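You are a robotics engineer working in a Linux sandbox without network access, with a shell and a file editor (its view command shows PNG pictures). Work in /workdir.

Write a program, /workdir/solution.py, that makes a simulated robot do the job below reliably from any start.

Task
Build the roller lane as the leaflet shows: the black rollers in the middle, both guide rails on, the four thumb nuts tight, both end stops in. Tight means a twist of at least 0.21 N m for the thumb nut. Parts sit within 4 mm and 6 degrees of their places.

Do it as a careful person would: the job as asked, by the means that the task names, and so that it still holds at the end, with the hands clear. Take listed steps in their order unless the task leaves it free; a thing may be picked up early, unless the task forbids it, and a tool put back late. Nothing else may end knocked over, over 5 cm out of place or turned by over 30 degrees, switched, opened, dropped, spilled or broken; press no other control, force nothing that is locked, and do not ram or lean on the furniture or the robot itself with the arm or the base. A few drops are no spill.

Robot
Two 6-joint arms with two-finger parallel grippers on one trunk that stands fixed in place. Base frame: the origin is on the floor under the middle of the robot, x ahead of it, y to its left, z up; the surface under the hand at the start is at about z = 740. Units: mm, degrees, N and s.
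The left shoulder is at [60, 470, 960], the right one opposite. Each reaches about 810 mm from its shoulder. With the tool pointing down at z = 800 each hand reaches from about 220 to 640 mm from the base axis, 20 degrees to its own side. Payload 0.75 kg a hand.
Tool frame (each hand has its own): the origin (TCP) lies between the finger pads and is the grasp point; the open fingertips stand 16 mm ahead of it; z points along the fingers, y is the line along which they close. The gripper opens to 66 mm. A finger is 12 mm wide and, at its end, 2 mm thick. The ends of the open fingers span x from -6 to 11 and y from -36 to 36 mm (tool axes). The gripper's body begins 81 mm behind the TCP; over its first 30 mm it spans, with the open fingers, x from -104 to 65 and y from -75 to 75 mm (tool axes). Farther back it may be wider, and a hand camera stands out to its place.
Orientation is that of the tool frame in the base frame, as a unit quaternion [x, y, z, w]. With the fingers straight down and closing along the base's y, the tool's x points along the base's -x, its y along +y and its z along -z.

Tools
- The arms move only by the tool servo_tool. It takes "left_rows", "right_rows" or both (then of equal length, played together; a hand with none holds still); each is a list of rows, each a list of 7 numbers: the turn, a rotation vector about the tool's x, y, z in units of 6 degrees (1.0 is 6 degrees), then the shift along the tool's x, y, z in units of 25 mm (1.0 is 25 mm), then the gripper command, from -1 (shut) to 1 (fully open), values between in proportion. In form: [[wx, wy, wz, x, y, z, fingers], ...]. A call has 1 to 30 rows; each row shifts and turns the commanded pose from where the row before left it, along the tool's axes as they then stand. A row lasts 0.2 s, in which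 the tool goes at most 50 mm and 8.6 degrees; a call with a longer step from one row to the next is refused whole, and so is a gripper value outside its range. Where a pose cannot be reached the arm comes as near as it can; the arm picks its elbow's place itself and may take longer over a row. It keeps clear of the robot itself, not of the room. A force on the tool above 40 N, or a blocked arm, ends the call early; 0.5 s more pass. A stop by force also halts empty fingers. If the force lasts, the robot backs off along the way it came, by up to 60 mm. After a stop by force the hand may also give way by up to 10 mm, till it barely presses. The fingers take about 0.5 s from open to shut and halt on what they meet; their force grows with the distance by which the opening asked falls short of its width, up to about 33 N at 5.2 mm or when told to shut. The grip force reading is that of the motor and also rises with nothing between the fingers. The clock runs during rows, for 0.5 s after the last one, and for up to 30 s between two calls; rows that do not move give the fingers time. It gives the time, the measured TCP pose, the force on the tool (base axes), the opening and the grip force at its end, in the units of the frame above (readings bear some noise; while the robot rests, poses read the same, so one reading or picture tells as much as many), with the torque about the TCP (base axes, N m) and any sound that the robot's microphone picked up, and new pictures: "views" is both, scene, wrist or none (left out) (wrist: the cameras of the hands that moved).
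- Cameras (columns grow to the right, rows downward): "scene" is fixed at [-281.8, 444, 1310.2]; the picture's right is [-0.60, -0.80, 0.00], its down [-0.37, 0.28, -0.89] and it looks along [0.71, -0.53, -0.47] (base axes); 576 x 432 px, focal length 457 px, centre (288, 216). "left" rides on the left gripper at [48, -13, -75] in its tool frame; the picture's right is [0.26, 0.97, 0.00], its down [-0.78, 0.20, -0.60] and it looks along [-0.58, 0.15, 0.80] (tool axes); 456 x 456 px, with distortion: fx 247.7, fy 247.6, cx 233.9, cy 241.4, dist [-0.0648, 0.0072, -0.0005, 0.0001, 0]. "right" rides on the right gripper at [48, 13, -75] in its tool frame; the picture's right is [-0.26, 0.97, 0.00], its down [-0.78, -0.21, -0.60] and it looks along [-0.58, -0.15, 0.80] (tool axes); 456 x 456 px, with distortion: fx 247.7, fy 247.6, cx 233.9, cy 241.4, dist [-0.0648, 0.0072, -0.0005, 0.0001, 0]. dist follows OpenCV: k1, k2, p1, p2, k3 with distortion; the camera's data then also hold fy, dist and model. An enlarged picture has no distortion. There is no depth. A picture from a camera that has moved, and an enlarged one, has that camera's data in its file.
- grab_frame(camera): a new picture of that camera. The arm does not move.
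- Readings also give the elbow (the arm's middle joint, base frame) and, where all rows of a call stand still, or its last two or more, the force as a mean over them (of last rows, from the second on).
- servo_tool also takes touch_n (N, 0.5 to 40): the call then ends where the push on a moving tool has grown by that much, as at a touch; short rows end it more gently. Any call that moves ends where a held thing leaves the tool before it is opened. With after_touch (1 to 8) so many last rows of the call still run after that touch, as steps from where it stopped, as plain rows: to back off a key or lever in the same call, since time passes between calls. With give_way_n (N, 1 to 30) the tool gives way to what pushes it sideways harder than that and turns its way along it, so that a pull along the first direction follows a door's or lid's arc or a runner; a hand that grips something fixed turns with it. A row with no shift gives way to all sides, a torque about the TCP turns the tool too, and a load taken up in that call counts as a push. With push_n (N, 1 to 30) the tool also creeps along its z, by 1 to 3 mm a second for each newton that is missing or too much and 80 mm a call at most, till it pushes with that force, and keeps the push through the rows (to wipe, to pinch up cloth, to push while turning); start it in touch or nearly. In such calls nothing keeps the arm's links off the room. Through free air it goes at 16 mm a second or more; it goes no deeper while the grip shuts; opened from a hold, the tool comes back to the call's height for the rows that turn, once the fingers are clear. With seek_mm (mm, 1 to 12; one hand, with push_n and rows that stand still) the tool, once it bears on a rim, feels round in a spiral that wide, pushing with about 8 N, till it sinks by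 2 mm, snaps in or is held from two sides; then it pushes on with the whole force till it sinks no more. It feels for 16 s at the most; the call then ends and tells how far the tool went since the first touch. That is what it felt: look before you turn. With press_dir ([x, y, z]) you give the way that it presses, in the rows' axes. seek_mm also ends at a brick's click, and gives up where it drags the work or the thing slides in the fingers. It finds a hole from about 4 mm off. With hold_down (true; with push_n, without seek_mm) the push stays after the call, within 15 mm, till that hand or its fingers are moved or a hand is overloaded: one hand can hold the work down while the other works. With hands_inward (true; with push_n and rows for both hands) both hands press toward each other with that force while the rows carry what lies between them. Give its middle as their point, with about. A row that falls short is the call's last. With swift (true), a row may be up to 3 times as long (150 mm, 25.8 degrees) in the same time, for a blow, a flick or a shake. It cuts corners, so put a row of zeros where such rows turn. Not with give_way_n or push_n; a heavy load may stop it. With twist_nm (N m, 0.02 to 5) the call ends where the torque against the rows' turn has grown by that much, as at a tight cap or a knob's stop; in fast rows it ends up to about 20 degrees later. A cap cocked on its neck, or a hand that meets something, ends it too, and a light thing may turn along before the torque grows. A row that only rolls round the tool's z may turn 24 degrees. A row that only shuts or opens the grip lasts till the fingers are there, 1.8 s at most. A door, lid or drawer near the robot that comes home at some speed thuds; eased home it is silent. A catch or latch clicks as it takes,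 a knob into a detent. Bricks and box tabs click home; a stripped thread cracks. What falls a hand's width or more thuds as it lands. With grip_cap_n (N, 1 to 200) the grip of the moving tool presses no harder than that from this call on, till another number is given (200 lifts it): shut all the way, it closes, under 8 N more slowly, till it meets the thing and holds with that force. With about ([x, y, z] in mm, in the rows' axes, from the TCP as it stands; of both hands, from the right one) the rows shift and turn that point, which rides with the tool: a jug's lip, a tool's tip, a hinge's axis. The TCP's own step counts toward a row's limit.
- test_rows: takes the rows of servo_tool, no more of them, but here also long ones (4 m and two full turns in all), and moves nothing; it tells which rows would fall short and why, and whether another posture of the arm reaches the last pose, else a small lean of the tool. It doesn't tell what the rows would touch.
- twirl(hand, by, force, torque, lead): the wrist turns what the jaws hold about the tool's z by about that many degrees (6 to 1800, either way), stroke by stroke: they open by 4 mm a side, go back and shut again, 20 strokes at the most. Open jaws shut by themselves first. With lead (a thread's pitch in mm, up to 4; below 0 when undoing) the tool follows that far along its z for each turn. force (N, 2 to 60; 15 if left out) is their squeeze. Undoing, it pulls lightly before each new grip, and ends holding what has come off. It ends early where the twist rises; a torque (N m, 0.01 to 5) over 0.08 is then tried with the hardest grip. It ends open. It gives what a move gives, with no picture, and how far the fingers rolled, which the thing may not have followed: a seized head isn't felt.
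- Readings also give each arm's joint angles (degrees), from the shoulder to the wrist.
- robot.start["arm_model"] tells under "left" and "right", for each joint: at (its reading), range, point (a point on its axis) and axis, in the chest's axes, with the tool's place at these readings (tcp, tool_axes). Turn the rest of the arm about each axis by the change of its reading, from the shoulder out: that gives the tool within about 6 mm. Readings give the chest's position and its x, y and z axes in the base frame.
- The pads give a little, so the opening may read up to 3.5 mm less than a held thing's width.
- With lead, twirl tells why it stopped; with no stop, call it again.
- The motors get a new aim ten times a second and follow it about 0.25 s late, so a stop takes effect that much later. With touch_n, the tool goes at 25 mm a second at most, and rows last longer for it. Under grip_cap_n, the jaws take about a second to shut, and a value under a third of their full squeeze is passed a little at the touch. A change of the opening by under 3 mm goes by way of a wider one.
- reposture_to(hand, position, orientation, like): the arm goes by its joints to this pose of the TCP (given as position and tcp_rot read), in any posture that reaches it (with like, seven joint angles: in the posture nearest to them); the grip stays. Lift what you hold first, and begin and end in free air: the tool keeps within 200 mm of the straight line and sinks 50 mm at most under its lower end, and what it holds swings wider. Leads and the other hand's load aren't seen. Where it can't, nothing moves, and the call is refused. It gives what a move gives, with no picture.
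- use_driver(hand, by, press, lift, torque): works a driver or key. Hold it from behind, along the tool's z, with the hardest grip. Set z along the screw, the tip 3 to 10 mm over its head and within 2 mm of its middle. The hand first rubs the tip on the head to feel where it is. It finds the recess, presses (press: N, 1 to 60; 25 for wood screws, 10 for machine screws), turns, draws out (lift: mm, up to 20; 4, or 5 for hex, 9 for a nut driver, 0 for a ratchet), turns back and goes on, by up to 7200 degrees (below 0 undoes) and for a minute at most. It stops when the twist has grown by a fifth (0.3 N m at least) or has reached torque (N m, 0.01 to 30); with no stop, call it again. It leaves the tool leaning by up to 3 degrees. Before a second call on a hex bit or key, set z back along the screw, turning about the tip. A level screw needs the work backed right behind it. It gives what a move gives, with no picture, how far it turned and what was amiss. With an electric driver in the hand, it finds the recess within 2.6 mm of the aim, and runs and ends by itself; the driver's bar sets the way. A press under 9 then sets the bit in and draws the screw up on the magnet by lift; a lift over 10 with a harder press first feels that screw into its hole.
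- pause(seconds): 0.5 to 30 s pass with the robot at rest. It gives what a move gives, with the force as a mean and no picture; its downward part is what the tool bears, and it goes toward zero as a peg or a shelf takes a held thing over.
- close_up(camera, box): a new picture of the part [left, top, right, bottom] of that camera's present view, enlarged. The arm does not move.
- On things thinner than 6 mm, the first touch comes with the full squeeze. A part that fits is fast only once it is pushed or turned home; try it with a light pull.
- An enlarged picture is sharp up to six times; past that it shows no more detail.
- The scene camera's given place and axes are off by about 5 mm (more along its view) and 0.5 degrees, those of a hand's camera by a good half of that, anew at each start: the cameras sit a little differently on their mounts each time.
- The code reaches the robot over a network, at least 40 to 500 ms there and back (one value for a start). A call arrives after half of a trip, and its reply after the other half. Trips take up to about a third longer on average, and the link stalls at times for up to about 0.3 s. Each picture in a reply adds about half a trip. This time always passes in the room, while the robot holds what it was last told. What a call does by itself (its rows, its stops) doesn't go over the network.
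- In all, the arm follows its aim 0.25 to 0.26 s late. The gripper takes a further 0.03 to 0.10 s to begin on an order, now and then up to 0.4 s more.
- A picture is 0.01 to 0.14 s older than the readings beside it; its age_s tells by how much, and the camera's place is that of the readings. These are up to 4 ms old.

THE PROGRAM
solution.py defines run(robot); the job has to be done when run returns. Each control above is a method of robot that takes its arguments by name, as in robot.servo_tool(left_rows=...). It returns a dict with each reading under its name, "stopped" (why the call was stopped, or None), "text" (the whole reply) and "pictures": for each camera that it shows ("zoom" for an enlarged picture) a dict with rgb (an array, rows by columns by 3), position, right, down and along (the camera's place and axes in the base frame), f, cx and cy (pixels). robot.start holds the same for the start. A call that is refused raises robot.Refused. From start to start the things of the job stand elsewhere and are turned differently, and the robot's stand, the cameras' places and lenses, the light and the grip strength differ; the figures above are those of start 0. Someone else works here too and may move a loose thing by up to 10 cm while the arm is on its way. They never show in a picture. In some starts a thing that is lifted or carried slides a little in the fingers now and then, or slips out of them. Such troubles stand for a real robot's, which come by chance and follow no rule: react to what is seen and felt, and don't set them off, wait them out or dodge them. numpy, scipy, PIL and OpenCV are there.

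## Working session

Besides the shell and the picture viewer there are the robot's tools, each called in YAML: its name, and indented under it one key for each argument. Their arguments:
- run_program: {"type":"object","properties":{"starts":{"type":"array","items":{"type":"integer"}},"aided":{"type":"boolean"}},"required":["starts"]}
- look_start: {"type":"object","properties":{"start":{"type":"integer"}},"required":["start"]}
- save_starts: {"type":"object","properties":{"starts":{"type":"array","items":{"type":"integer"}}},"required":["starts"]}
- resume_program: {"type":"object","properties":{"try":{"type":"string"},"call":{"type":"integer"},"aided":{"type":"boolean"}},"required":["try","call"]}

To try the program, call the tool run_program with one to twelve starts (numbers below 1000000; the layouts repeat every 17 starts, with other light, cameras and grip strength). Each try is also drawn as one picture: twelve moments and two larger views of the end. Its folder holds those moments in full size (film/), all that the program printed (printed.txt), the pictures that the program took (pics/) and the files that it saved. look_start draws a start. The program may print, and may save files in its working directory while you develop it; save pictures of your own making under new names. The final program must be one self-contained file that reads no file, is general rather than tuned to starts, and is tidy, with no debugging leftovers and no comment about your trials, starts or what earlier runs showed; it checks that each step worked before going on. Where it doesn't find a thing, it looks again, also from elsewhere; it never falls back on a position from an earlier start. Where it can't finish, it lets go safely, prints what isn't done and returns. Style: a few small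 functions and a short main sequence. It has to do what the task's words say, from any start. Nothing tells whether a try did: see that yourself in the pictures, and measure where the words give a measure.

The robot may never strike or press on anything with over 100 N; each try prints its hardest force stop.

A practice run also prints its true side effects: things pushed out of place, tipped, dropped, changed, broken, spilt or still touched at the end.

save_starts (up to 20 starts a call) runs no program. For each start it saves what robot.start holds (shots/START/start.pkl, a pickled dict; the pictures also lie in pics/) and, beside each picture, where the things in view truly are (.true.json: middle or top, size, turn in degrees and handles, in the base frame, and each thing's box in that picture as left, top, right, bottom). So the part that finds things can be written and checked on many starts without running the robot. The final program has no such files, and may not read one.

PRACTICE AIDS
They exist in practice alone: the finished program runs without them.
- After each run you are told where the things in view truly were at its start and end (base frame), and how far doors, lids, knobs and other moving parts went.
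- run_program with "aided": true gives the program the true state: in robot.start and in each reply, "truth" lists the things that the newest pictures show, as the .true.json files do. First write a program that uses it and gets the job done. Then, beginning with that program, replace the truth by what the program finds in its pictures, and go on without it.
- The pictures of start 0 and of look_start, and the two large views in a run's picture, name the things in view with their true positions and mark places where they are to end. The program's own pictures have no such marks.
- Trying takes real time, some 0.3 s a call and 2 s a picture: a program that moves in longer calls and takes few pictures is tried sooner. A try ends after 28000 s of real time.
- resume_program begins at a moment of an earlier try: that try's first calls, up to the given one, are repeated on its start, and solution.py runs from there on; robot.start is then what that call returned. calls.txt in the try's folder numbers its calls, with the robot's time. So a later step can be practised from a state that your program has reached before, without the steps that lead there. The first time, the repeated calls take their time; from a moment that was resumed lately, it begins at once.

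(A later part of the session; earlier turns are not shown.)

```bash
cd /workdir && cat src/h_hand.py src/i_carry.py
```

```text
# ---------------------------------------------------------------- grips and seats

def spun(axis, angles, cost=0.0, about=(0, 0, 0)):
    """Turns of a part about an axis through a point, each with what it costs."""
    return [(cost * abs(a), pose(about) @ pose(rotation=turn(axis, a)) @ pose(np.negative(about))) for a in angles]


def combined(first, second):
    return [(a + b, s @ t) for a, s in first for b, t in second]


def grips_along(places, height, leans, far, steep):
    grips = [((x / far) ** 2 + (lean / steep) ** 2, grip([x, 0, height], lean)) for x in places for lean in leans]
    return sorted(grips, key=lambda g: g[0])


class Kind:
    """How one kind of part is handled: its grips, the turns that leave it the same, the points that must fit,
    and the shifts and turns that its seat leaves free."""

    def __init__(self, thickness, opening, grips, turns, points, play, rocking=((0.0, pose()),)):
        self.thickness, self.opening, self.grips, self.turns, self.play = thickness, opening, grips, turns, np.array(play)
        self.points, self.picks = np.array(points, float), combined(turns, rocking)


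# The load (kg) times its lever (mm) that the pads keep from turning, for each newton of squeeze.
LEVERAGE = .5
FLIPS = spun(Z, (0, 180))
ROLLER = Kind(2 * ROLLER_RADIUS, OPEN, grips_along((0, -15, -30), 0, (-15, 0, 12, 24, 36, 45), 25, 40),
              combined(FLIPS, spun(X, range(-48, 49, 8), 1 / 60)), [(-BAR_X, 0, 0), (BAR_X, 0, 0)], (1, 0, 0, 0, 0, 0))
KINDS = {"steel": ROLLER, "black": ROLLER,
         "rail": Kind(5, 22, grips_along((0, -30, 30, -55, -65, -75, -83, -90, -99), 26, (-25, -12, 0, 15, 30, 40, 48), 60, 60), FLIPS,
                      [(-STUD_Y, 0, 0), (STUD_Y, 0, 0)], (1, 1, 0, 0, 0, 1), spun(X, (0, 7, -7, 14, -14), .12, (0, 0, 26))),
         "stop": Kind(4, 22, grips_along((0, -30, 30, -60), 66, (-15, 0, 15, 30, 45), 70, 60), FLIPS,
                      [(-80, 0, 25), (80, 0, 25)], (1, 1, 0, 1, 0, 0), spun(X, (0, 3, -3, 6, -6), .3, (0, 0, 66))),
         "nut": Kind(2 * NUT_RADIUS, 40, [((lean / 60) ** 2, grip([0, 0, 12 + lean / 14], lean)) for lean in (0, 15, 25, 35, 42, 48, 54)],
                     spun(Z, range(0, 360, 15)), [(0, 0, 0)], (0, 0, 1, 0, 0, 0))}


class Seat:
    """A place for a part, in lane axes. The part comes to it from hover, meets its rim and is in at depth, all above it."""

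    def __init__(self, name, kind, local, rim=0.0, hover=22.0, depth=1.0, turns=None, grips=None, giver=None):
        self.name, self.kind, self.local, self.rim, self.hover, self.depth = name, kind, local, rim, hover, depth
        self.turns, self.grips, self.giver = turns or KINDS[kind].turns, grips or KINDS[kind].grips, giver


def rail_turns():
    """A rail also goes over its studs while it is rolled onto one edge of its foot."""
    rolled = spun(X, [0] + [s * a for a in (5, 9, 12, 14, 16, 18, 20, 22, 24, 26, 28) for s in (1, -1)], 1 / 7, (0, 0, RAIL_FOOT / 2))
    return combined(FLIPS, [(cost ** 2, shifted(t, 12 * abs(t[2, 1]) * Z)) for cost, t in rolled])


ROLLER_SEATS = [Seat(f"{kind} roller {k + 1}", kind, pose([0, NOTCHES[k], AXLE_Z]), 10, 42)
                for k, kind in enumerate(("steel", "black", "black", "steel"))]
RAIL_SEATS = [Seat(f"{row} guide rail", "rail", pose([x, 0, BAR_TOP], ALONG), 21, 40, turns=rail_turns())
              for row, x in (("far", BAR_X), ("near", -BAR_X))]
NUT_SEATS = [Seat(f"{row} {side} thumb nut", "nut", pose([x, y, BAR_TOP + RAIL_FOOT]), 16.5, 32, 9.5)
             for side, y in (("right", -STUD_Y), ("left", STUD_Y)) for row, x in (("far", BAR_X), ("near", -BAR_X))]
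STOP_SEATS = [Seat(f"{side} end stop", "stop", pose([0, y, STOP_Z]), 48, 62) for side, y in (("left", SLOT_Y), ("right", -SLOT_Y))]
SEATS = ROLLER_SEATS + RAIL_SEATS + NUT_SEATS + STOP_SEATS


def spare_seats(cell, part):
    """Free places in which a part can be left for a while."""
    kind, frame = part.kind, cell.frame.pose
    if kind in ("nut", "rail"):
        spots = [(x, y) for x in (-165, -210) for y in range(-400, 201, 50)] + [(0, -205), (0, 205)]
        others = Hull(corners_of(*((b.solids, b.pose) for b in [cell.frame, cell.stands] + cell.parts if b is not part)))
        places = [pose([x, y, 0], ALONG) for x, y in spots]
        rooms = [Hull(corners_of((SHAPES[kind], frame @ place))).distances(others, frame[:3, :3]).min() for place in places]
        return [Seat("table", kind, place, turns=[(cost + max(45 - room, 0) / 20, t) for cost, t in KINDS[kind].turns])
                for place, room in zip(places, rooms) if room > 18]
    if kind == "stop":
        seats = [Seat("holder", kind, place, 16, 32) for place in HOLDER]
    else:
        seats = [Seat("notch", kind, seat.local, seat.rim, seat.hover) for seat in ROLLER_SEATS]
        seats += [Seat("rack", kind, place, 6, 35) for place in RACK]
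    return [s for s in seats if all(gap(frame @ s.local, p.pose)[0] > 30 for p in cell.parts if not p.parent or p.parent is cell.frame)]


def meetings(cell, part):
    """Where a hand can hold out a roller or an end stop by one end, for the other hand to take."""
    if part.kind in ("nut", "rail"):
        return []
    height, grips = (66, (-30, -60)) if part.kind == "stop" else (0, (-15, -30))
    middle = apply(inv(cell.frame.pose), cell.left.shoulder / 2 + cell.right.shoulder / 2)
    seats = []
    for x in middle[0] + np.array([265, 320, 375]):
        turns = [(cost + max(TABLE_EDGE + 90 - x, 0) / 60, t) for cost, t in spun(X, (0, 15, -15), .02, height * Z)]
        seats += [Seat("hand", part.kind, pose([x, middle[1], 165 - height], turn(Z, -90 * arm.side)), hover=0, turns=turns,
                       grips=grips_along(grips, height, (36, 45), 50, 100), giver=arm) for arm in cell.arms if not arm.other.held]
    return seats if all(gap(cell.frame.pose @ s.local, part.pose)[0] > 35 for s in seats) else []


# ---------------------------------------------------------------- choosing a move

class Move:
    """An arm takes a part with a grip and sets it in a seat; first and last are the part's turns at both ends."""

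    def __init__(self, cost=np.inf, arm=None, part=None, seat=None, hold=None, first=None, last=None):
        self.cost, self.arm, self.part, self.seat, self.hold, self.first, self.last = cost, arm, part, seat, hold, first, last

    def __lt__(self, other):
        return self.cost < other.cost


def easiest(arm, hold, where, turns, rise, obstacles, width, limit, *load):
    """Among the turns of a part at a place, the one in which the arm holds it best, and its cost."""
    options = []
    for cost, t in turns:
        tool = where @ t @ hold
        if cost < limit:
            cost += arm.strain(tool, *load)
        if cost < limit:
            options.append((cost + arm.strain(shifted(tool, rise * Z), *load) / 2, len(options), t, tool))
    for cost, _, t, tool in sorted(o for o in options if o[0] < limit):
        room = min(arm.clearance(shifted(tool, up * way_out(tool)), obstacles, width) for up in (0, 15))
        if room > 1.5:
            return cost + max(5 - room, 0) / 4, t
    return np.inf, None


def choose(arm, part, seat, source=None, limit=np.inf):
    """The cheapest way for an arm to bring a part, from where it is or from a source, into a seat."""
    cell, kind, mass, best = arm.cell, KINDS[part.kind], MASSES[part.kind], Move(limit)
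    held = arm.held is part and source is None
    at_seat = cell.obstacles(arm, [part], with_other=False)
    at_source = cell.obstacles(arm, [part], with_other=arm.other.held is part and source is None)
    firm = [(cost, hold) for cost, hold in seat.grips if abs(apply(hold, PAD)[0]) * mass < LEVERAGE * cell.squeeze]
    for cost, hold in [(0.0, inv(part.local))] if held else firm:
        cost += cell.whim()
        more, last = easiest(arm, hold, cell.frame.pose @ seat.local, seat.turns, seat.hover, at_seat,
                             kind.thickness + 10, best.cost - cost, mass)
        cost, first = cost + more, None
        if not held and cost < best.cost:
            more, first = easiest(arm, hold, part.pose if source is None else source, kind.picks, 35, at_source,
                                  kind.opening, best.cost - cost, mass, LIFTS)
            cost += more
        best = min(best, Move(cost, arm, part, seat, hold, first, last))
    return best if best.arm else Move()


def cheapest(cell, parts, seat, limit=np.inf):
    best = Move(limit)
    for part in parts:
        for arm in cell.arms:
            if arm.held in (None, part) and seat.giver in (None, arm):
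                best = min(best, choose(arm, part, seat, limit=best.cost))
    return best if best.arm else Move()


def plan(cell, seat, first=()):
    """The next move toward filling a seat: into it, or to a place where the part can be taken anew."""
    parts = [p for p in cell.parts if p.kind == seat.kind and p not in cell.built.values()]
    parts = [p for p in parts if p in (cell.left.held, cell.right.held)] or first or parts
    if not parts:
        raise Trouble(f"no part is known for the {seat.name}")
    best = cheapest(cell, parts, seat)
    for detour, stages in ((1.5, meetings), (2.5, spare_seats)):
        onward = [(choose(arm, parts[0], seat, cell.frame.pose @ stage.local, best.cost - detour), stage)
                  for stage in stages(cell, parts[0]) for arm in cell.arms if arm is not stage.giver and best.cost > detour]
        for later, stage in sorted((o for o in onward if o[0].arm), key=lambda o: o[0].cost):
            move = cheapest(cell, parts, stage, best.cost - detour - later.cost)
            move.cost += detour + later.cost
            best = min(best, move)
    if best.arm is None:
        raise Trouble(f"no hand can bring a part to the place of the {seat.name}")
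    return best


# ---------------------------------------------------------------- taking and placing

def holds(arm, part):
    return abs(arm.opening - KINDS[part.kind].thickness) < 4.5 and arm.opening > 1.5


def slide(arm, goal, width=None, step=6.0):
    """Moves a tool along a straight line near things."""
    if arm.play(arm.line(goal, step), width):
        raise Trouble(f"the {arm.name} hand was stopped")


def let_go(arm):
    """Opens the fingers a little and draws them off."""
    arm.held = None
    arm.relax()
    arm.set_fingers(min(arm.opening + 12, OPEN))
    arm.play(arm.line(shifted(arm.pose, 35 * way_out(arm.pose)), 6))


def sight(arm, part):
    """Looks from close by whether a part, and what lies round it, still are where they were."""
    cell, believed, count = arm.cell, part.pose, len(arm.cell.parts)
    if part is arm.other.held:
        there = locate(cell, close_looks(arm, part), part, (3, .5, 3, 1.5, 4, 1))
    else:
        near = [p for p in cell.on(None) if p is not part
                and np.linalg.norm(np.vstack(corners_of((p.solids, p.pose))) - part.position, axis=1).min() < 130]
        edges = confirm(cell, [cell.picture(arm)], [part], near)
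        if part.kind == "rail" and part in cell.parts and gap(believed, part.pose)[0] > 3:
            cell.forget(part)
        show(edges, "pick")  #dbg
        trace("sight", part.kind, to_twist(inv(believed) @ part.pose), agreement(edges, part), error_of(cell, part))  #dbg
        there = len(cell.parts) == count
    if not there:
        raise Trouble("things are not where they were")


def take(move):
    """Grips a part, from the table or from the other hand, and lifts it."""
    arm, part, kind = move.arm, move.part, KINDS[move.part.kind]
    tool = lambda up: shifted(part.pose @ move.first @ move.hold, up * way_out(part.pose @ move.first @ move.hold))
    if arm.other.held is not part:
        park(arm.other)
    arm.width = OPEN
    travel(arm, next((tool(up) for up in (65, 50) if arm.strain(tool(up)) < np.inf), tool(35)))
    sight(arm, part)
    slide(arm, tool(28), kind.opening, 8)
    arm.settle(tool(28), 1.5)
    sight(arm, part)
    slide(arm, tool(4), step=5)
    arm.correct(arm.goal, [PAD])
    slide(arm, tool(0))
    arm.settle(tool(0))
    if np.linalg.norm(arm.miss(tool(0), [PAD])) > 4:
        raise Trouble(f"the fingers do not get down to the {part.kind}")
    arm.set_fingers(0)
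    trace("gripped", part.kind, to_twist(inv(tool(0)) @ arm.pose), arm.opening)  #dbg
    if not holds(arm, part):
        arm.cell.forget(part)
        raise Trouble(f"the fingers missed the {part.kind}")
    up = shifted(tool(0), 35 * Z)
    slid = to_twist(move.hold @ inv(arm.pose) @ part.pose @ move.first) * [1, 0, 1, 0, 1, 0]
    part.local, part.parent, arm.held = inv(move.hold) @ from_twist(slid), arm.tool, part
    if arm.other.held is part:
        let_go(arm.other)
        park(arm.other)
    else:
        slide(arm, up, step=5)


def wiggle(arm, points, radius):
    """Joint steps that take the points round a small circle, and swing a long part to and fro."""
    arms = apply(arm.pose, points)
    across = cross(Z, arms - arms.mean(0)) / max(np.ptp(arms, axis=0).max() / 2, 1)
    return [arm.steps(points, radius * (np.cos(a) * X + np.sin(a) * Y + np.sin(1.5 * a) * across), shoulder_cost=30)
            for a in np.arange(16) * np.pi / 4]


def lower(arm, seat, where, press=8.0):
    """Lowers the held part straight into a seat, feeling round where it rests on the rim. Tells whether it went in."""
    part = arm.held
    goal, points = where @ inv(part.local), apply(part.local, KINDS[part.kind].points)
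    height = lambda: -arm.miss(goal, points)[:, 2].mean()
    level = (apply(arm.goal, points) - apply(goal, points))[:, 2].mean()
    lag, waits, stalls = 0.0, 0, 0
    while height() > seat.depth + (stalls > 0) * (11 if seat in RAIL_SEATS else 2.5):
        before, off = height(), np.linalg.norm(arm.miss(goal, points)[:, :2], axis=1).max()
        free = before > seat.rim - 2.5
        arm.correct(shifted(goal, before * Z), points, .6 if free else .45, 0 if free else .8, shoulder_cost=15)
        if before > seat.rim + 2:
            lag = min(before - level, 20)
        if seat.rim + 1 < before < seat.rim + 6 and off > (.8 if seat.kind in ("nut", "rail") else 1.4) and waits < 5:
            waits += 1
        else:
            level = max(level - np.clip((before - seat.rim - 4) / 2, 2.5, 6), before - lag - press)
        q = arm.angles(shifted(goal, level * Z))
        path = [q + step for step in wiggle(arm, points, .7 + .3 * stalls)] if stalls else []
        if stalls > 7 or arm.play(path + [q]) or not holds(arm, part) or off > 12:
            return False
        pressing = before - lag - level > press - .5
        stalls = stalls + 1 if pressing and before - height() < .7 else 0
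        trace("   down %.1f h %.1f lag %.1f stalls %d" % (level, height(), lag, stalls), arm.miss(goal, points)[:, :2].ravel())  #dbg
    return True


def misfit(part, where, seat):
    """How far a part is from sitting in a seat: sideways and in height (mm), and in tilt (degrees)."""
    points = KINDS[part.kind].points
    miss = min((apply(part.pose, points) - apply(where @ t, points) for _, t in FLIPS), key=np.linalg.norm)
    if KINDS[part.kind] is ROLLER:
        return np.abs(miss @ where[:3, 1]).max(), miss[:, 2].max() - seat.depth, 0
    tilt = np.degrees(np.arccos(np.clip(part.pose[2, 2], -1, 1)))
    return np.linalg.norm(miss[:, :2], axis=1).max(), miss[:, 2].max() - seat.depth, tilt


def sits(part, where, seat):
    sideways, high, tilt = misfit(part, where, seat)
    return sideways < 4.5 and high < 2 and tilt < 5.5


def claim(cell):
    """Counts as built the parts that sit in their seats, and takes them to be exactly there but for their play."""
    for seat in SEATS:
        home, kind = cell.frame.pose @ seat.local, KINDS[seat.kind]
        for part in cell.on(None) + cell.on(cell.frame):
            if cell.built.get(seat, part) is part and part.kind == seat.kind and sits(part, home, seat):
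                exact = min((home @ t for _, t in kind.turns), key=lambda t: gap(t, part.pose)[1])
                part.put(exact @ from_twist(to_twist(inv(exact) @ part.pose) * kind.play), cell.frame, part.cov)
                cell.built[seat] = part


def place(move):
    """Sets the held part in its seat, lets go and looks whether it sits there."""
    arm, part, seat, cell = move.arm, move.part, move.seat, move.arm.cell
    home = cell.frame.pose @ seat.local
    where = home @ move.last
    hover = lambda: shifted(where, seat.hover * Z) @ inv(part.local)
    park(arm.other)
    travel(arm, hover())
    if seat.hover == 0:
        return
    look_at(arm.other, apply(shifted(where, seat.rim * Z), KINDS[part.kind].points) - 6 * X)
    if not locate(cell, close_looks(arm, part), part, (3, .5, 3, 1.5, 4, 1)):
        raise Trouble(f"the {part.kind} is not seen in the fingers")
    trace("in hand", error_of(cell, part))  #dbg
    if arm.strain(hover()) + arm.strain(where @ inv(part.local)) == np.inf:
        return
    slide(arm, hover())
    if not lower(arm, seat, where):
        raise Trouble(f"the {part.kind} does not go in")
    part.put(shifted(home, (seat.depth - 1) * Z) @ min((t for _, t in KINDS[part.kind].turns), key=lambda t: gap(t, move.last)[1]), None, part.cov)
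    let_go(arm)
    for _ in range(3):
        if not locate(cell, close_looks(arm, part), part, (1.5, 1.5, 3, 4, 2, .7)):
            cell.forget(part)
            raise Trouble(f"the {part.kind} did not stay where it was put")
        trace("PLACED", seat.name, misfit(part, home, seat), error_of(cell, part))  #dbg
        if seat.name == "table" or sits(part, home, seat):
            return claim(cell)
        cell.call("pause", seconds=10)
    raise Trouble(f"the {part.kind} does not sit right")


def carry_out(move):
    trace("MOVE", move.arm.name, move.part.kind, move.part.position, "->", move.seat.name, move.seat.local[:3, 3], "cost", move.cost, "grip", move.hold[0, 3], np.degrees(np.arcsin(move.hold[0, 2])), "tilt", np.degrees(np.arccos(move.last[2, 2])), "call", move.arm.cell.n)  #dbg
    if move.arm.held is not move.part:
        take(move)
    place(move)


def put_aside(cell, part):
    """Brings a part to the handiest free place."""
    best = Move()
    for spare in spare_seats(cell, part):
        best = min(best, cheapest(cell, [part], spare, best.cost))
    if best.arm is None:
        raise Trouble(f"there is no place to leave the {part.kind}")
    carry_out(best)
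```

```bash
cd /workdir && cat src/j_nut.py src/k_main.py dev/tools.py dev/resume.py dev/x_roll.py
```

```text
# ---------------------------------------------------------------- turning a nut

TIGHT = .21


class Wrench:
    """A hand that turns a nut on its stud, stroke by stroke, by orbiting round it."""

    def __init__(self, arm, home, hold):
        self.arm, self.home, self.hold = arm, home, hold
        self.first, self.length = self.widest_arc()

    def pose(self, height, angle):
        return shifted(self.home, height * Z) @ pose(rotation=turn(Z, angle)) @ self.hold

    def widest_arc(self, step=5):
        """The first angle and the length of the best stroke."""
        arm, costs = self.arm, []
        nuts = [p for p in arm.cell.parts if gap(p.pose, self.home)[0] < 20]
        obstacles = arm.cell.obstacles(arm, nuts, with_other=False)
        for angle in range(0, 360, step):
            low, high = self.pose(0, angle), self.pose(14, angle)
            cost = max(arm.strain(low), arm.strain(high))
            costs.append(cost if cost < 1.2 and arm.clearance(low, obstacles, KINDS["nut"].opening) > 1 else np.inf)
        for count in range(130 // step, 3, -1):
            sums = sum(np.roll(costs, k) for k in range(count + 1))
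            if sums.min() < np.inf:
                return step * int(sums.argmin()), step * count
        return 0, 0

    def stroke(self, height, length, width=0.0, halting=False):
        """Grips the nut, turns it clockwise, lets go and swings back. Returns the twists at its halts and at its end."""
        arm, first, wide = self.arm, self.first - (self.length - length) / 2, KINDS["nut"].opening
        angles = np.linspace(first, first - length, int(length / 7.5) + 2)
        path = [arm.angles(self.pose(max(height - PITCH * (first - a) / 360, 0), a)) for a in angles]
        start, again = self.pose(max(height, 0), first), self.pose(max(height - PITCH * length / 360, 0), first)
        if np.linalg.norm(arm.miss(start, [PAD])) > 2.2 or gap(arm.goal, start)[1] > 3:
            slide(arm, start, wide)
            arm.settle(start, 2.2, tries=4)
        twists = []
        for leg in [path[:1] * 3 + path[1:2]] + [[q] for q in path[2:]] if halting else [path[:1] * 3 + path[1:]]:
            if arm.play(leg, width) or abs(arm.opening - max(width, KINDS["nut"].thickness)) > 4.5:
                raise Trouble("the fingers lost the nut")
            twists.append(arm.torque[2])
        gripped, twist = arm.opening, max(twists)  #dbg
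        if halting: trace("   halts", width, twists)  #dbg
        trace("   stroke h %.1f len %d op %.1f twist %.2f lag %.1f" % (height, length, gripped, twist, to_twist(self.pose(height, first - length) @ inv(arm.pose))[5]), arm.miss(self.pose(max(height, 0), first - length), [PAD])[0])  #dbg
        if arm.play(path[-1:] * 3 + path[-2:0:-1] + [arm.angles(again)], wide):
            raise Trouble("the fingers caught on the nut")
        arm.correct(again, [PAD], .5, shoulder_cost=2.5)
        return twists

    def run_down(self, height):
        """Turns the nut down from a height, at last in short strokes. Tells whether it then resists as a tight one does."""
        short, twist, firm = min(44, self.length), 0, 0
        while height > 3 or (height > -.3 and twist < 1.2 * TIGHT):
            length = self.length if height > .7 else short
            twist = self.stroke(height, length)[0]
            height -= PITCH * length / 360
        friction = np.mean(self.stroke(height, short, KINDS["nut"].opening, halting=True))
        for _ in range(8):
            firm = firm + 1 if max(self.stroke(height, short, halting=True)) - friction > TIGHT else 0
            if firm == 2:
                return True
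        return False

    def inspect(self, nut):
        """Looks, from just above it, how high the nut is over its seat."""
        arm, above = self.arm, self.pose(nut.position[2] - self.home[2, 3] + 22, self.first - self.length / 2)
        if gap(arm.goal, above)[0] < 40:
            slide(arm, shifted(arm.goal, (above[2, 3] - arm.goal[2, 3]) * Z))
        else:
            travel(arm, above)
        if not locate(arm.cell, close_looks(arm, nut, helped=False), nut, (.5, .5, 3, .5, .5, .1)):
            arm.cell.forget(nut)
            raise Trouble("the nut is not seen on its stud")
        height = nut.position[2] - self.home[2, 3]
        trace("HEIGHT", height, error_of(arm.cell, nut))  #dbg
        nut.put(shifted(self.home, max(height, 0) * Z), nut.parent, nut.cov)
        return height


def tighten(cell, seat):
    """Runs a nut down its stud till it sits on the rail and resists with the twist that is asked for."""
    nut, home = cell.built[seat], cell.frame.pose @ seat.local
    options = [(Wrench(arm, home, hold), cost) for arm in cell.arms for cost, hold in KINDS["nut"].grips]
    wrench = max(options, key=lambda o: o[0].length * (1 - cell.whim() / 2) - 15 * o[1])[0]
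    if not wrench.length:
        raise Trouble(f"no hand can turn the {seat.name}")
    trace("WRENCH", wrench.arm.name, wrench.first, wrench.length, np.degrees(np.arcsin(wrench.hold[0, 2])), "call", cell.n)  #dbg
    park(wrench.arm.other)
    wrench.arm.width = KINDS["nut"].opening
    height = wrench.inspect(nut)
    travel(wrench.arm, wrench.pose(height + 22, wrench.first))
    wrench.arm.settle(wrench.pose(height + 22, wrench.first), 1.5)
    resists = wrench.run_down(height)
    nut.put(home, nut.parent, nut.cov)
    if wrench.inspect(nut) > 2.2 or not resists:
        raise Trouble(f"the {seat.name} is not tight yet")
    cell.tight.add(seat)


# ---------------------------------------------------------------- the job

def recover(cell):
    """Draws the hands away from the work, and finds again what was lost."""
    for arm in cell.arms:
        if arm.held and not holds(arm, arm.held):
            cell.forget(arm.held)
            arm.held = None
        if arm.clearance(arm.pose, cell.obstacles(arm), load=arm.held) < 12:
            if arm.held:
                arm.play(arm.line(shifted(arm.pose, 40 * Z), 5))
            else:
                let_go(arm)
    if cell.missing():
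        survey(cell)
        claim(cell)


def insist(cell, step, *arguments):
    """Does a step, recovering and trying again for as long as that gets the job on."""
    cell.setbacks, most = 0, cell.progress
    while True:
        try:
            if cell.setbacks:
                recover(cell)
            return step(cell, *arguments)
        except Trouble as trouble:
            trace("TROUBLE", trouble, "call", cell.n)  #dbg
            cell.setbacks, most = 1 + cell.setbacks * (cell.progress <= most), max(most, cell.progress)
            if cell.setbacks > 7:
                raise


def empty_hands(cell, but=None):
    """Puts down what the hands hold, but for one kind of part."""
    for arm in cell.arms:
        if arm.held and arm.held.kind != but:
            put_aside(cell, arm.held)


def in_the_way(cell, seat):
    """The loose parts that lie in a seat or, for a roller's seat, anywhere in the frame."""
    inside = [box((-60, 60), (-165, 165), (0, 30), "table")] * (seat in ROLLER_SEATS)
    room = Hull(corners_of((SHAPES[seat.kind], cell.frame.pose @ seat.local), (inside, cell.frame.pose)))
    return [p for p in cell.on(None) if Hull(corners_of((p.solids, p.pose))).distances(room, p.pose[:3, :3]).min() < 0]


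def fill(cell, seat):
    """Brings a part into a seat, in as many moves as that takes."""
    for _ in range(8):
        if seat in cell.built:
            return
        blocking = in_the_way(cell, seat)
        empty_hands(cell, but=None if blocking else seat.kind)
        fitting = [p for p in blocking if p.kind == seat.kind][:1]
        if len(blocking) > len(fitting):
            put_aside(cell, next(p for p in blocking if p not in fitting))
        else:
            carry_out(plan(cell, seat, fitting))
    raise Trouble(f"the {seat.name} does not get to its place")


def review(cell, seats):
    """Looks from above whether the parts of a step all still sit in their seats."""
    for arm in cell.arms:
        look_at(arm, apply(cell.frame.pose, [[0, arm.side * 120, BAR_TOP]]), 300, 55)
    edges = confirm(cell, [cell.picture(arm) for arm in cell.arms], [cell.built[seat] for seat in seats])
    show(edges, "review")  #dbg
    for seat in seats:
        trace("REVIEW", seat.name, seat in cell.built and [misfit(cell.built[seat], cell.frame.pose @ seat.local, seat), agreement(edges, cell.built[seat])])  #dbg
        if seat in cell.built and not sits(cell.built[seat], cell.frame.pose @ seat.local, seat):
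            cell.forget(cell.built[seat])
    claim(cell)
    if any(seat not in cell.built for seat in seats):
        raise Trouble(f"a {seats[0].kind} has left its place")


def complete(cell, seats):
    """Does one step of the leaflet."""
    for seat in seats:
        fill(cell, seat)
        if seat in NUT_SEATS and seat not in cell.tight:
            tighten(cell, seat)
    if seats is not NUT_SEATS:
        review(cell, seats)


def withdraw(cell):
    """Puts down what the hands still hold, and takes them clear."""
    empty_hands(cell)
    for arm in cell.arms:
        park(arm)


def build(cell):
    find_station(cell)
    sort_rollers(cell)
    insist(cell, survey)
    for seats in (ROLLER_SEATS, RAIL_SEATS, NUT_SEATS, STOP_SEATS):
        insist(cell, complete, seats)


def run(robot):
    cell = Cell(robot)
    for stage in (build, lambda cell: insist(cell, withdraw)):
        try:
            stage(cell)
        except Trouble as trouble:
            print("Stopped:", trouble)
    undone = [seat.name for seat in SEATS if seat not in cell.built or (seat in NUT_SEATS and seat not in cell.tight)]
    print("Not done: " + ", ".join(undone) if undone else "The roller lane is built.")

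import pickle, time, os
np.set_printoptions(precision=2, suppress=True, linewidth=170)
LOG=[]
def dump(): pickle.dump(LOG,open('log.pkl','wb'))
def down(yaw=0,lean=(0,0)):
    return Rotation.from_rotvec(np.radians([lean[1],-lean[0],0])).as_matrix()@turn(Z,yaw)@np.diag([-1.,1,-1])
def draw(e,scale=1.0,text=None):
    im=cv2.resize(e.picture.raw.astype(np.uint8),None,fx=scale,fy=scale,interpolation=cv2.INTER_CUBIC)
    err=e.error() if hasattr(e,'found') else np.zeros(len(e.pixels)); q=getattr(e,'quality',np.ones(len(err)))
    for p,r,w in zip(e.pixels,err,q):
        c=(0,255,0) if w>.3 and abs(r)<1 else (255,160,0) if w>.3 else (255,0,255)
        cv2.circle(im,tuple(np.round(((p+.5)*scale-.5)*8).astype(int)),8,c,-1,cv2.LINE_AA,3)
    if text: cv2.putText(im,text,(3,14),0,.45,(0,255,255),1,cv2.LINE_AA)
    return im
def sheet(ims,name,cols=4):
    h=max(i.shape[0] for i in ims); w=max(i.shape[1] for i in ims)
    W=np.zeros((h*((len(ims)+cols-1)//cols),w*cols,3),np.uint8)
    for j,i in enumerate(ims): W[j//cols*h:j//cols*h+i.shape[0],j%cols*w:j%cols*w+i.shape[1]]=i
    cv2.imwrite(name,W[:,:,::-1])
def campose(c):
    R=np.c_[c['right'],c['down'],c['along']]; u,_,v=np.linalg.svd(R); return pose(c['position'],u@v)

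SHEET=[]; NOW=[0]
def show(edges,tag):
    for k,e in enumerate(edges): cv2.imwrite('ov_%04d_%d.jpg'%(NOW[0],k),draw(e,text=tag+' %.2f %d'%agreement([e])+' #%d'%NOW[0])[:,:,::-1],[cv2.IMWRITE_JPEG_QUALITY,88])
def trace(*a):
    def f(x):
        if isinstance(x,(list,tuple)): return '['+' '.join(f(y) for y in x)+']'
        if isinstance(x,(float,np.floating)): return '%.2f'%x
        return str(x)
    with open('trace.txt','a') as o: print(*map(f,a),file=o)
def truth_of(cell,name,near):
    name={'steel':'roller','black':'roller'}.get(name,name)
    T=[t for t in getattr(cell,'last_truth',[]) if name in t['name']]
    if not T: return None
    t=min(T,key=lambda t:np.linalg.norm(np.array(t['centre'])-near)); return t['centre'],t['yaw'],t.get('tilt')
_call=Cell.call
def call(self,tool,**a):
    r=_call(self,tool,**a); self.n=NOW[0]=getattr(self,'n',0)+1
    if r.get('truth') and r.get('pictures'):
        if getattr(self,'truth_n',-9)!=self.n-1: self.last_truth=[]
        self.last_truth=self.last_truth+r['truth']; self.truth_n=self.n
    self.last=r
    if 'left_position' in r:
        LOG.append(dict(n=self.n,tool=tool,t=r.get('t'),stopped=r.get('stopped'),args={k:v for k,v in a.items() if 'rows' not in k},
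            **{x.name:dict(rows=len(a.get(x.name+'_rows',[])),c=joints(x.shoulder,x.command),way=x.way.copy(),q=x.q.copy(),qi=joints(x.shoulder,x.read),target=x.target.copy(),F=x.force.copy(),M=x.torque.copy(),
               held=x.held.kind if x.held else None,op=x.opening,ff=x.grip_force,width=x.width,pose=x.pose.copy(),shoulder=x.shoulder) for x in self.arms}))
    if r.get('stopped'): trace('   STOP',self.n,tool,r['stopped'])
    if 'out of reach' in r.get('text','') or 'fall short' in r.get('text',''): trace('   REACH',self.n,tool,[l[:300] for l in r['text'].split('\n') if 'out of reach' in l or 'fall short' in l])
    odd=[l[:200] for l in r.get('text','').split('\n') if l and not l.startswith(('t:','left_','right_','chest','left joints','right joints','truth')) and tool in ('servo_tool','pause') and not r.get('stopped')]
    if odd: trace('   TEXT',self.n,odd)
    return r
Cell.call=call
def save_sheets():
    for k,i in enumerate(SHEET): cv2.imwrite(f'ov_{k:03d}.jpg',i[:,:,::-1],[cv2.IMWRITE_JPEG_QUALITY,88])
Cell.n=0
def error_of(cell,part):
    """estimate minus truth of the part's centre, lane offset removed"""
    if not getattr(cell,'last_truth',None): return ''
    c=apply(part.pose,{'rail':[0,0,18],'stop':[0,0,41.5],'nut':[0,0,9.4]}.get(part.kind,[0,0,0]))
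    T=cell.robot.start['truth']; R=[t for t in T if 'roller' in t['name']]
    r1=min(R,key=lambda t:t['centre'][0])['centre']; C=np.array([r1[0]+167,r1[1]-335,740.])
    c=apply(inv(cell.frame.pose),c)+C; t=truth_of(cell,part.kind,c)
    return '' if t is None else ['err',c-t[0],'true',np.array(t[0])-C,t[1],t[2]]
def report(cell):
    for p in cell.on(None): trace('   know',p.kind,apply(inv(cell.frame.pose),p.position),to_twist(p.pose)[3:],error_of(cell,p))
_run=run
def run(robot):
    t=time.process_time(); pickle.dump(robot.start,open('start.pkl','wb'))
    try: _run(robot)
    except Exception:
        import traceback; trace('CRASH',traceback.format_exc()); print('CRASH')
    finally: dump(); trace('END calls',NOW[0],'cpu',time.process_time()-t,'MB',__import__('resource').getrusage(0).ru_maxrss//1024); save_sheets()

def state_of(cell):
    names={id(cell.frame):'frame',id(cell.left.tool):'left',id(cell.right.tool):'right'}
    return dict(frame=cell.frame.local.copy(),scene=(cell.scene_camera.local.copy(),cell.scene_camera.cov),
        arms={a.name:dict(tool=a.tool.local.copy(),cov=a.tool.cov.copy(),camera=a.camera.local.copy(),opening=a.opening,q=a.q.copy(),read=a.read.copy(),mean=a.slack.mean.copy(),scov=a.slack.cov.copy(),held=cell.parts.index(a.held) if a.held in cell.parts else None) for a in cell.arms},
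        parts=[(p.kind,p.local.copy(),names.get(id(p.parent)),p.cov) for p in cell.parts],built={s.name:cell.parts.index(p) for s,p in cell.built.items()})
def snap(cell,pictures,part,tag,**more):
    who=lambda p:'scene' if p.camera is cell.scene_camera else 'left' if p.camera is cell.left.camera else 'right'
    pics=[dict(who=who(p),png=cv2.imencode('.png',p.raw.astype(np.uint8))[1],f=p.scale[0],fy=p.scale[1],cx=p.centre[0]+PIXEL_MIDDLE,cy=p.centre[1]+PIXEL_MIDDLE,dist=p.dist) for p in pictures]
    T=cell.robot.start.get('truth')
    pickle.dump(dict(state=state_of(cell),pics=pics,part=cell.parts.index(part) if part in cell.parts else None,truth=getattr(cell,'last_truth',None),start_truth=T,**more),open('snap_%04d_%s.pkl'%(cell.n,tag),'wb'))
_locate=locate
def locate(cell,pictures,part,doubt,*a,**k):
    snap(cell,pictures,part,'locate',doubt=doubt); return _locate(cell,pictures,part,doubt,*a,**k)
_confirm=confirm
def confirm(cell,pictures,parts,*a,**k):
    snap(cell,pictures,parts[0] if parts else None,'confirm',parts=[cell.parts.index(p) for p in parts]); return _confirm(cell,pictures,parts,*a,**k)

def restore(robot,run,n,tag='locate'):
    """Cell as it was at a snapshot of an earlier try (for resume_program)."""
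    d=pickle.load(open('/workdir/runs/%s/snap_%04d_%s.pkl'%(run,n,tag),'rb')); st=d['state']
    s=int(run.split('start')[1]); now=robot.start
    first=pickle.load(open('/workdir/runs/%s/start.pkl'%run,'rb')); first['truth']=d['start_truth']
    class R:
        start=first; Refused=robot.Refused
        def __getattr__(self,k): return getattr(robot,k)
    cell=Cell(R()); cell.last_truth=d['truth']
    cell.frame.local=st['frame']; cell.scene_camera.local,cell.scene_camera.cov=st['scene']
    par={'frame':cell.frame,'left':cell.left.tool,'right':cell.right.tool,None:None}
    for k,l,p,c in st['parts']: cell.parts.append(Body(SHAPES[k],l,par[p],c,k))
    for a in cell.arms:
        s=st['arms'][a.name]; a.camera.local=s['camera']
        a.slack.mean,a.slack.cov,a.slack.at=s['mean'],s['scov'],s['read']; a.held=None if s['held'] is None else cell.parts[s['held']]
    cell.built={s:cell.parts[st['built'][s.name]] for s in SEATS if s.name in st['built']}
    cell.call('pause',seconds=.5)
    for a in cell.arms: a.width=0 if a.held else a.opening; a.anchor()
    return cell

def run(robot):
    import glob
    n=max(k for k in (int(f.split('_')[-2]) for f in glob.glob('/workdir/runs/025_start103/snap_*_confirm.pkl')) if k<=252)
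    cell=restore(robot,'025_start103',n,'confirm'); claim(cell)
    class Fixed(Cell):
        squeeze=property(lambda s:20.0,lambda s,v:None)
    cell.__class__=Fixed
    try: carry_out(plan(cell,RAIL_SEATS[0]))
    except Exception:
        import traceback; print(traceback.format_exc())
    dump()
```

```bash
cd /workdir && sed -n 270,290p src/c_vision.py; grep -E "^MOVE|TROUBLE|STOP|REACH|END|CRASH|denied|PLACED|know" runs/032_start132/trace.txt | cut -c1-220 | head -40; ls runs/032_start132 | head -30; cat dev/fake.py; cat dev/unsnap.py
```

```text
            doubt = np.sqrt(((j @ prior_cov) * j).sum(1))
            e.reach = np.maximum(np.minimum(2 + 2.5 * doubt, limit), 2.5 * e.noise)
            e.match(e.reach)
        for inner in range(4):
            normal = firmness.copy()
            pull = firmness @ np.concatenate([to_twist(inv(b.local) @ p) for b, p in zip(free, priors)])
            for e in edges:
                j, error = e.jacobian(free), e.error()
                scale = np.maximum(e.reach * .5 * .6 ** inner, .6 * e.noise)
                weight = e.quality / (1 + (error / scale) ** 2) ** 2 / np.maximum(scale, e.noise) ** 2
                normal += j.T @ (j * weight[:, None])
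                pull += j.T @ (error * weight)
            cov = np.linalg.inv(normal)
            for body, twist in zip(free, (cov @ pull).reshape(-1, 6)):
                body.local = body.local @ from_twist(twist)
            for e in edges:
                e.locate()
    return edges, [cov[6 * k:6 * k + 6, 6 * k:6 * k + 6] for k in range(len(free))]


def probes(solids, each=3.0):
   know rail [-215.77   40.45    1.91] [  0.83   0.83 -79.72] [err [-0.74  0.11  1.91] true [-215.   40.   18.] -80.00 0]
   know rail [-131.31   53.48   -0.62] [ -0.59   0.58 -91.36] [err [ 0.92  0.48 -0.62] true [-132.   53.   18.] 89.00 0]
   know nut [-209.43 -208.37   -0.33] [ 0.25  0.05 -0.03] [err [-0.43 -0.41  0.07] true [-209. -208.    9.] 87.00 0]
   know nut [-182.24 -456.2    -0.76] [ 0.13 -0.3  59.97] [err [ 0.73 -1.24 -0.36] true [-183. -455.    9.] -35.00 0]
   know nut [-146.93 -213.96   -0.72] [   0.18   -0.51 -119.98] [err [ 0.01  0.09 -0.33] true [-147. -214.    9.] -17.00 0]
   know rail [-215.76   39.81    0.72] [  0.31   0.39 -79.7 ] [err [-0.73 -0.33  0.72] true [-215.   40.   18.] -80.00 0]
   know rail [-131.32   53.43   -0.36] [ -0.35   0.54 -91.35] [err [ 0.86  0.38 -0.36] true [-132.   53.   18.] 89.00 0]
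   know nut [-209.2  -208.7    -0.35] [ 0.06 -0.22 -0.02] [err [-0.23 -0.71  0.05] true [-209. -208.    9.] 87.00 0]
   know nut [-182.36 -456.66   -0.69] [ 0.18 -0.2  59.96] [err [ 0.63 -1.7  -0.29] true [-183. -455.    9.] -35.00 0]
   know nut [-146.77 -214.09   -0.58] [   0.2    -0.69 -119.96] [err [ 0.16 -0.02 -0.18] true [-147. -214.    9.] -17.00 0]
   know nut [-0.67 19.21 -0.91] [-0.13  0.31 -0.02] [err [ 0.39  0.23 -0.51] true [-1. 19.  9.] 63.00 0]
TROUBLE there is no place to leave the nut call 34
TROUBLE there is no place to leave the nut call 34
TROUBLE there is no place to leave the nut call 34
TROUBLE there is no place to leave the nut call 34
TROUBLE there is no place to leave the nut call 34
TROUBLE there is no place to leave the nut call 34
TROUBLE there is no place to leave the nut call 34
TROUBLE there is no place to leave the nut call 34
END calls 38 cpu 23.39 MB 238
calls.txt
film
film.png
log.pkl
ov_0022_0.jpg
ov_0028_0.jpg
ov_0028_1.jpg
ov_0034_0.jpg
ov_0034_1.jpg
pics
printed.txt
snap_0028_confirm.pkl
snap_0034_confirm.pkl
solution.py
start.pkl
trace.txt
# kinematic stand-in robot, for catching plain errors before a real run
import sys,pickle,json,numpy as np,importlib.util,os
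os.environ['OMP_NUM_THREADS']='1'
spec=importlib.util.spec_from_file_location('sol','/workdir/solution.py'); S=importlib.util.module_from_spec(spec); spec.loader.exec_module(S)
S.lead=lambda *a:np.zeros(6); S.holds=lambda *a:True
def find_station(cell):
    truth=cell.robot.start['truth']; pose,turn,Z=S.pose,S.turn,S.Z
    r1=min((t for t in truth if 'roller' in t['name']),key=lambda t:t['centre'][0])['centre']
    cell.frame.local=pose([r1[0]+167,r1[1]-335,740.])
    for t in truth:
        c=np.array(t['centre']); R=turn(Z,t['yaw']); n=t['name']
        if 'roller' in n: k,T=('steel' if 'steel' in n else 'black'),pose(c,turn(Z,90))
        elif 'rail' in n: k,T='rail',pose(c-[0,0,18],R)
        elif 'stop' in n: k,T='stop',pose(c-[0,0,41],turn(Z,90))
        elif 'nut' in n: k,T='nut',pose(c-[0,0,9],R)
        else: continue
        cell.add(k,T,None if k in ('nut','rail') else cell.frame)
    for a in cell.arms: S.park(a)
    for arm in cell.arms:
        S.look_at(arm, S.apply(cell.frame.pose, [[0, arm.side * 110, 60]]), 330,65); S.park(arm)
S.find_station=find_station; S.sort_rollers=lambda c:None
S.confirm=lambda *a:[]; S.locate=lambda *a:True; S.sight=lambda *a:None; S.show=lambda *a:None; S.agreement=lambda *a:(1,99); S.error_of=lambda *a:''
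def stroke(w,h,l,width=0,halting=False):
    arm=w.arm; S.slide(arm,w.pose(max(h,0),w.first)); w.n=getattr(w,'n',0)+1; return [.1 if h>0 or width else .5]
S.Wrench.stroke=stroke
class Fake:
    class Refused(Exception): pass
    def __init__(s,n):
        s.start=pickle.load(open(f'/workdir/shots/{n}/start.pkl','rb')); T={}
        for c in ('scene','left','right'):
            for t in json.load(open(f'/workdir/shots/{n}/pics/000_{c}.true.json'))['things']: T[(t['name'],tuple(t['centre']))]=t
        s.start['truth']=list(T.values()); s.n=0
        s.T={h:S.pose(s.start[h+'_position'],S.Rotation.from_quat(s.start[h+'_tcp_rot']).as_matrix()) for h in('left','right')}; s.op={'left':66,'right':66}
    def reply(s):
        r={'stopped':None,'text':''}; s.n+=1
        for h,sg in(('left',1),('right',-1)):
            q=S.joints(np.array([60,470.*sg,960]),s.T[h])*[-sg,1,1,-sg,1,-sg]; held=getattr(CELL[0],h).held if CELL else None
            r.update({h+'_position':s.T[h][:3,3].copy(),h+'_tcp_rot':S.Rotation.from_matrix(s.T[h][:3,:3]).as_quat(),h+'_joint angles':np.insert(q,2,0),h+'_opening':max(s.op[h],S.KINDS[held.kind].thickness if held else 0),h+'_wrist_force':[0,0,0],h+'_ft_torque':[0,0,0],h+'_finger_force':0})
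        return r
    def servo_tool(s,**a):
        for h in('left','right'):
            R=a.get(h+'_rows',[]); assert len(R)<=30
            for r in R:
                assert np.linalg.norm(r[:3])*6<=8.6 and np.linalg.norm(r[3:6])*25<=50,r
                s.T[h]=s.T[h]@S.from_twist(np.r_[np.array(r[3:6])*25,np.array(r[:3])*6]); s.op[h]=33*(r[6]+1)
        return s.reply()
    def test_rows(s,**a): return {'stopped':None,'text':'every row is in reach'}
    def twirl(s,**a): return s.reply()
    reposture_to=twirl
    pause=twirl
    def grab_frame(s,camera,**a):
        d=dict(s.start['pictures'][camera]); return {'stopped':None,'text':'','pictures':{camera:d,'zoom':d}}
    close_up=grab_frame
CELL=[]; init=S.Cell.__init__
def i2(s,r): CELL.clear(); init(s,r); CELL.append(s)
S.Cell.__init__=i2
if __name__=='__main__':
    for n in sys.argv[1:]:
        os.makedirs(f'/tmp/fake/{n}',exist_ok=True); os.chdir(f'/tmp/fake/{n}'); open('trace.txt','w')
        f=Fake(int(n)); print(n,end=' '); S.run(f); sys.stdout.flush()
import sys,pickle,os; os.environ['OMP_NUM_THREADS']='1'; sys.path.insert(0,'/workdir')
import numpy as np,cv2,lib as S
S.trace=S.show=S.snap=lambda *a,**k:None
class Stub:
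    start=pickle.load(open('/workdir/shots/0/start.pkl','rb'))
def load(f):
    d=pickle.load(open(f,'rb')); st=d['state']; r=Stub(); r.start=dict(Stub.start,truth=d['start_truth']); cell=S.Cell(r); cell.last_truth=d['truth']
    cell.frame.local=st['frame']; cell.scene_camera.local,cell.scene_camera.cov=st['scene']
    par={'frame':cell.frame,'left':cell.left.tool,'right':cell.right.tool,None:None}
    for k,l,p,c in st['parts']: cell.parts.append(S.Body(S.SHAPES[k],l,par[p],c,k))
    for a in cell.arms:
        s=st['arms'][a.name]; a.tool.local,a.tool.cov,a.camera.local,a.opening,a.q,a.read=s['tool'],s['cov'],s['camera'],s['opening'],s['q'],s['read']
        a.slack.mean,a.slack.cov,a.slack.at=s['mean'],s['scov'],s['read']; a.held=None if s['held'] is None else cell.parts[s['held']]; a.target=a.aim=a.q; a.width=a.opening
        for side,fg in zip((-1,1),a.fingers): fg.local=S.pose([0,side*a.opening/2,0])
        a.limbs.solids=[S.Solid(*e,'hand',sharp=False) for e in S.limb_ends(a.shoulder,a.q)]
    cell.built={s:cell.parts[st['built'][s.name]] for s in S.SEATS if s.name in st['built']}
    cams={'scene':cell.scene_camera,'left':cell.left.camera,'right':cell.right.camera}
    pics=[S.Picture(dict(p,rgb=cv2.imdecode(p['png'],1)),cams[p['who']]) for p in d['pics']]
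    return cell,pics,(None if d['part'] is None else cell.parts[d['part']]),d
```

View /workdir/start0/pics/000_scene.png

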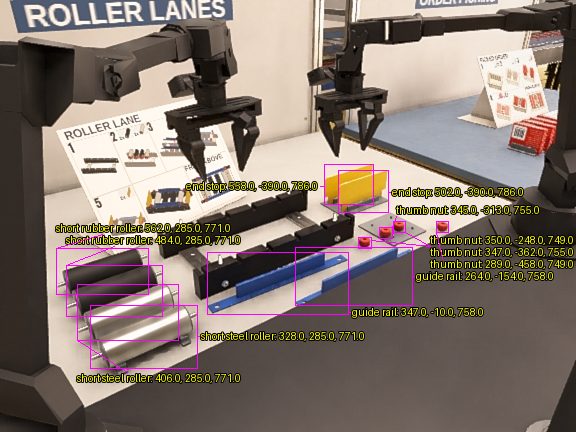

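```bash
cd /workdir && for d in runs/025_* runs/032_*; do echo "== $d"; grep -E "TROUBLE|STOP|CRASH|denied" $d/trace.txt | cut -c1-160 | head -8; done; ls runs | tr '\n' ' '
```

```text
== runs/025_start102
TROUBLE no hand can bring a part to the place of the near left thumb nut call 738
TROUBLE no hand can bring a part to the place of the near left thumb nut call 740
TROUBLE no hand can bring a part to the place of the near left thumb nut call 740
TROUBLE no hand can bring a part to the place of the near left thumb nut call 740
TROUBLE no hand can bring a part to the place of the near left thumb nut call 740
TROUBLE no hand can bring a part to the place of the near left thumb nut call 740
TROUBLE no hand can bring a part to the place of the near left thumb nut call 740
TROUBLE no hand can bring a part to the place of the near left thumb nut call 740
== runs/025_start103
denied nut [387.41  -3.68 740.38] 0.00 90
TROUBLE things are not where they were call 833
TROUBLE the near left thumb nut is not tight yet call 961
TROUBLE the left hand was stopped call 965
== runs/025_start104
== runs/025_start105
== runs/025_start107
TROUBLE things are not where they were call 238
TROUBLE the fingers lost the nut call 805
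TROUBLE the near left thumb nut is not tight yet call 849
   STOP 860 servo_tool stopped in row 21 (left hand): the held thing left the tool; the commanded pose is now the measured one
TROUBLE the fingers lost the nut call 862
TROUBLE the near left thumb nut is not tight yet call 901
TROUBLE the near left thumb nut is not tight yet call 937
TROUBLE the near left thumb nut is not tight yet call 987
== runs/025_start109
TROUBLE a steel has left its place call 217
TROUBLE a steel has left its place call 235
== runs/025_start110
TROUBLE the black does not go in call 145
TROUBLE a steel has left its place call 279
TROUBLE a steel has left its place call 297
TROUBLE the black did not stay where it was put call 346
denied black [556.12 -32.62 794.37] 0.24 25
denied black [557.29  42.84 794.79] 0.04 24
TROUBLE a steel has left its place call 367
TROUBLE the rail is not seen in the fingers call 406
== runs/025_start112
TROUBLE a steel has left its place call 242
TROUBLE a steel has left its place call 260
TROUBLE a steel has left its place call 272
denied nut [347.6    7.2  739.76] 0.00 118
TROUBLE things are not where they were call 812
TROUBLE the stop does not go in call 977
== runs/025_start114
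TROUBLE the right hand was stopped call 379
TROUBLE the right hand was stopped call 387
TROUBLE the right hand was stopped call 395
TROUBLE the right hand was stopped call 403
TROUBLE the right hand was stopped call 411
TROUBLE the right hand was stopped call 419
TROUBLE the right hand was stopped call 427
TROUBLE the right hand was stopped call 435
== runs/025_start115
denied rail [459.4   95.   739.68] 0.38 26
TROUBLE things are not where they were call 80
denied rail [459.38  95.29 739.67] 0.38 26
TROUBLE things are not where they were call 93
denied rail [459.39  95.54 740.03] 0.21 19
TROUBLE things are not where they were call 109
denied rail [459.39  96.31 740.22] 0.36 25
TROUBLE things are not where they were call 124
== runs/025_start116
TROUBLE a steel has left its place call 191
TROUBLE the left hand was stopped call 264
TROUBLE the left hand was stopped call 270
   STOP 754 servo_tool stopped in row 1 (left hand): the force on the tool passed its limit at 47 N (the readings are from after the stop); the commanded pose i
TROUBLE the fingers lost the nut call 757
TROUBLE the stop does not go in call 880
TROUBLE the stop does not sit right call 932
denied stop [458.35 284.25 764.82] 0.21 136
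== runs/025_start117
TROUBLE the rail does not go in call 327
TROUBLE the rail does not go in call 355
TROUBLE the rail does not go in call 384
TROUBLE the rail does not go in call 414
TROUBLE the rail does not go in call 442
TROUBLE the rail does not go in call 470
TROUBLE the rail does not go in call 499
TROUBLE the rail does not go in call 529
== runs/032_start119
== runs/032_start120
denied rail [380.64 -39.13 741.25] 0.02 113
TROUBLE things are not where they were call 245
== runs/032_start121
denied nut [ 481.3  -491.44  738.96] 0.00 98
TROUBLE things are not where they were call 750
== runs/032_start122
== runs/032_start125
== runs/032_start127
   STOP 196 servo_tool stopped in row 8 (left hand): the held thing left the tool; the commanded pose is now the measured one
TROUBLE the left hand was stopped call 198
denied nut [334.27  15.54 740.39] 0.00 106
TROUBLE things are not where they were call 805
TROUBLE the stop does not go in call 1050
== runs/032_start129
== runs/032_start130
denied rail [282.06 -24.5  740.38] 0.00 144
TROUBLE things are not where they were call 279
denied nut [ 280.93 -356.18  739.67] 0.14 21
TROUBLE things are not where they were call 456
== runs/032_start131
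== runs/032_start132
TROUBLE there is no place to leave the nut call 34
TROUBLE there is no place to leave the nut call 34
TROUBLE there is no place to leave the nut call 34
TROUBLE there is no place to leave the nut call 34
TROUBLE there is no place to leave the nut call 34
TROUBLE there is no place to leave the nut call 34
TROUBLE there is no place to leave the nut call 34
TROUBLE there is no place to leave the nut call 34
== runs/032_start133
TROUBLE the fingers do not get down to the nut call 548
== runs/032_start134
   STOP 296 servo_tool stopped in row 12 (left hand): the held thing left the tool; the commanded pose is now the measured one
TROUBLE the left arm was stopped on its way call 298
002_start1 003_start6 004_start7 005_start6 006_start11 006_start12 006_start9 007_start1 007_start3 008_start1 008_start3 009_start11 009_start4 009_start7 009_start9 010_start1 011_start0 012_start0 013_start0 014_start0 014_start1 014_start13 014_start8 015_start1 015_start8 016_start0 016_start13 016_start8 017_start8 018_start0 018_start12 018_start13 018_start8 019_start0 019_start12 019_start4 019_start8 020_start0 021_start0 021_start1 021_start12 021_start13 022_start0 023_start1 023_start10 023_start13 023_start2 024_start2 025_start102 025_start103 025_start104 025_start105 025_start107 025_start109 025_start110 025_start112 025_start114 025_start115 025_start116 025_start117 026_start0 027_start0 028_start110 029_start103 029_start105 029_start107 029_start110 029_start112 029_start115 030_start103 031_start103 032_start119 032_start120 032_start121 032_start122 032_start125 032_start127 032_start129 032_start130 032_start131 032_start132 032_start133 032_start134 
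```

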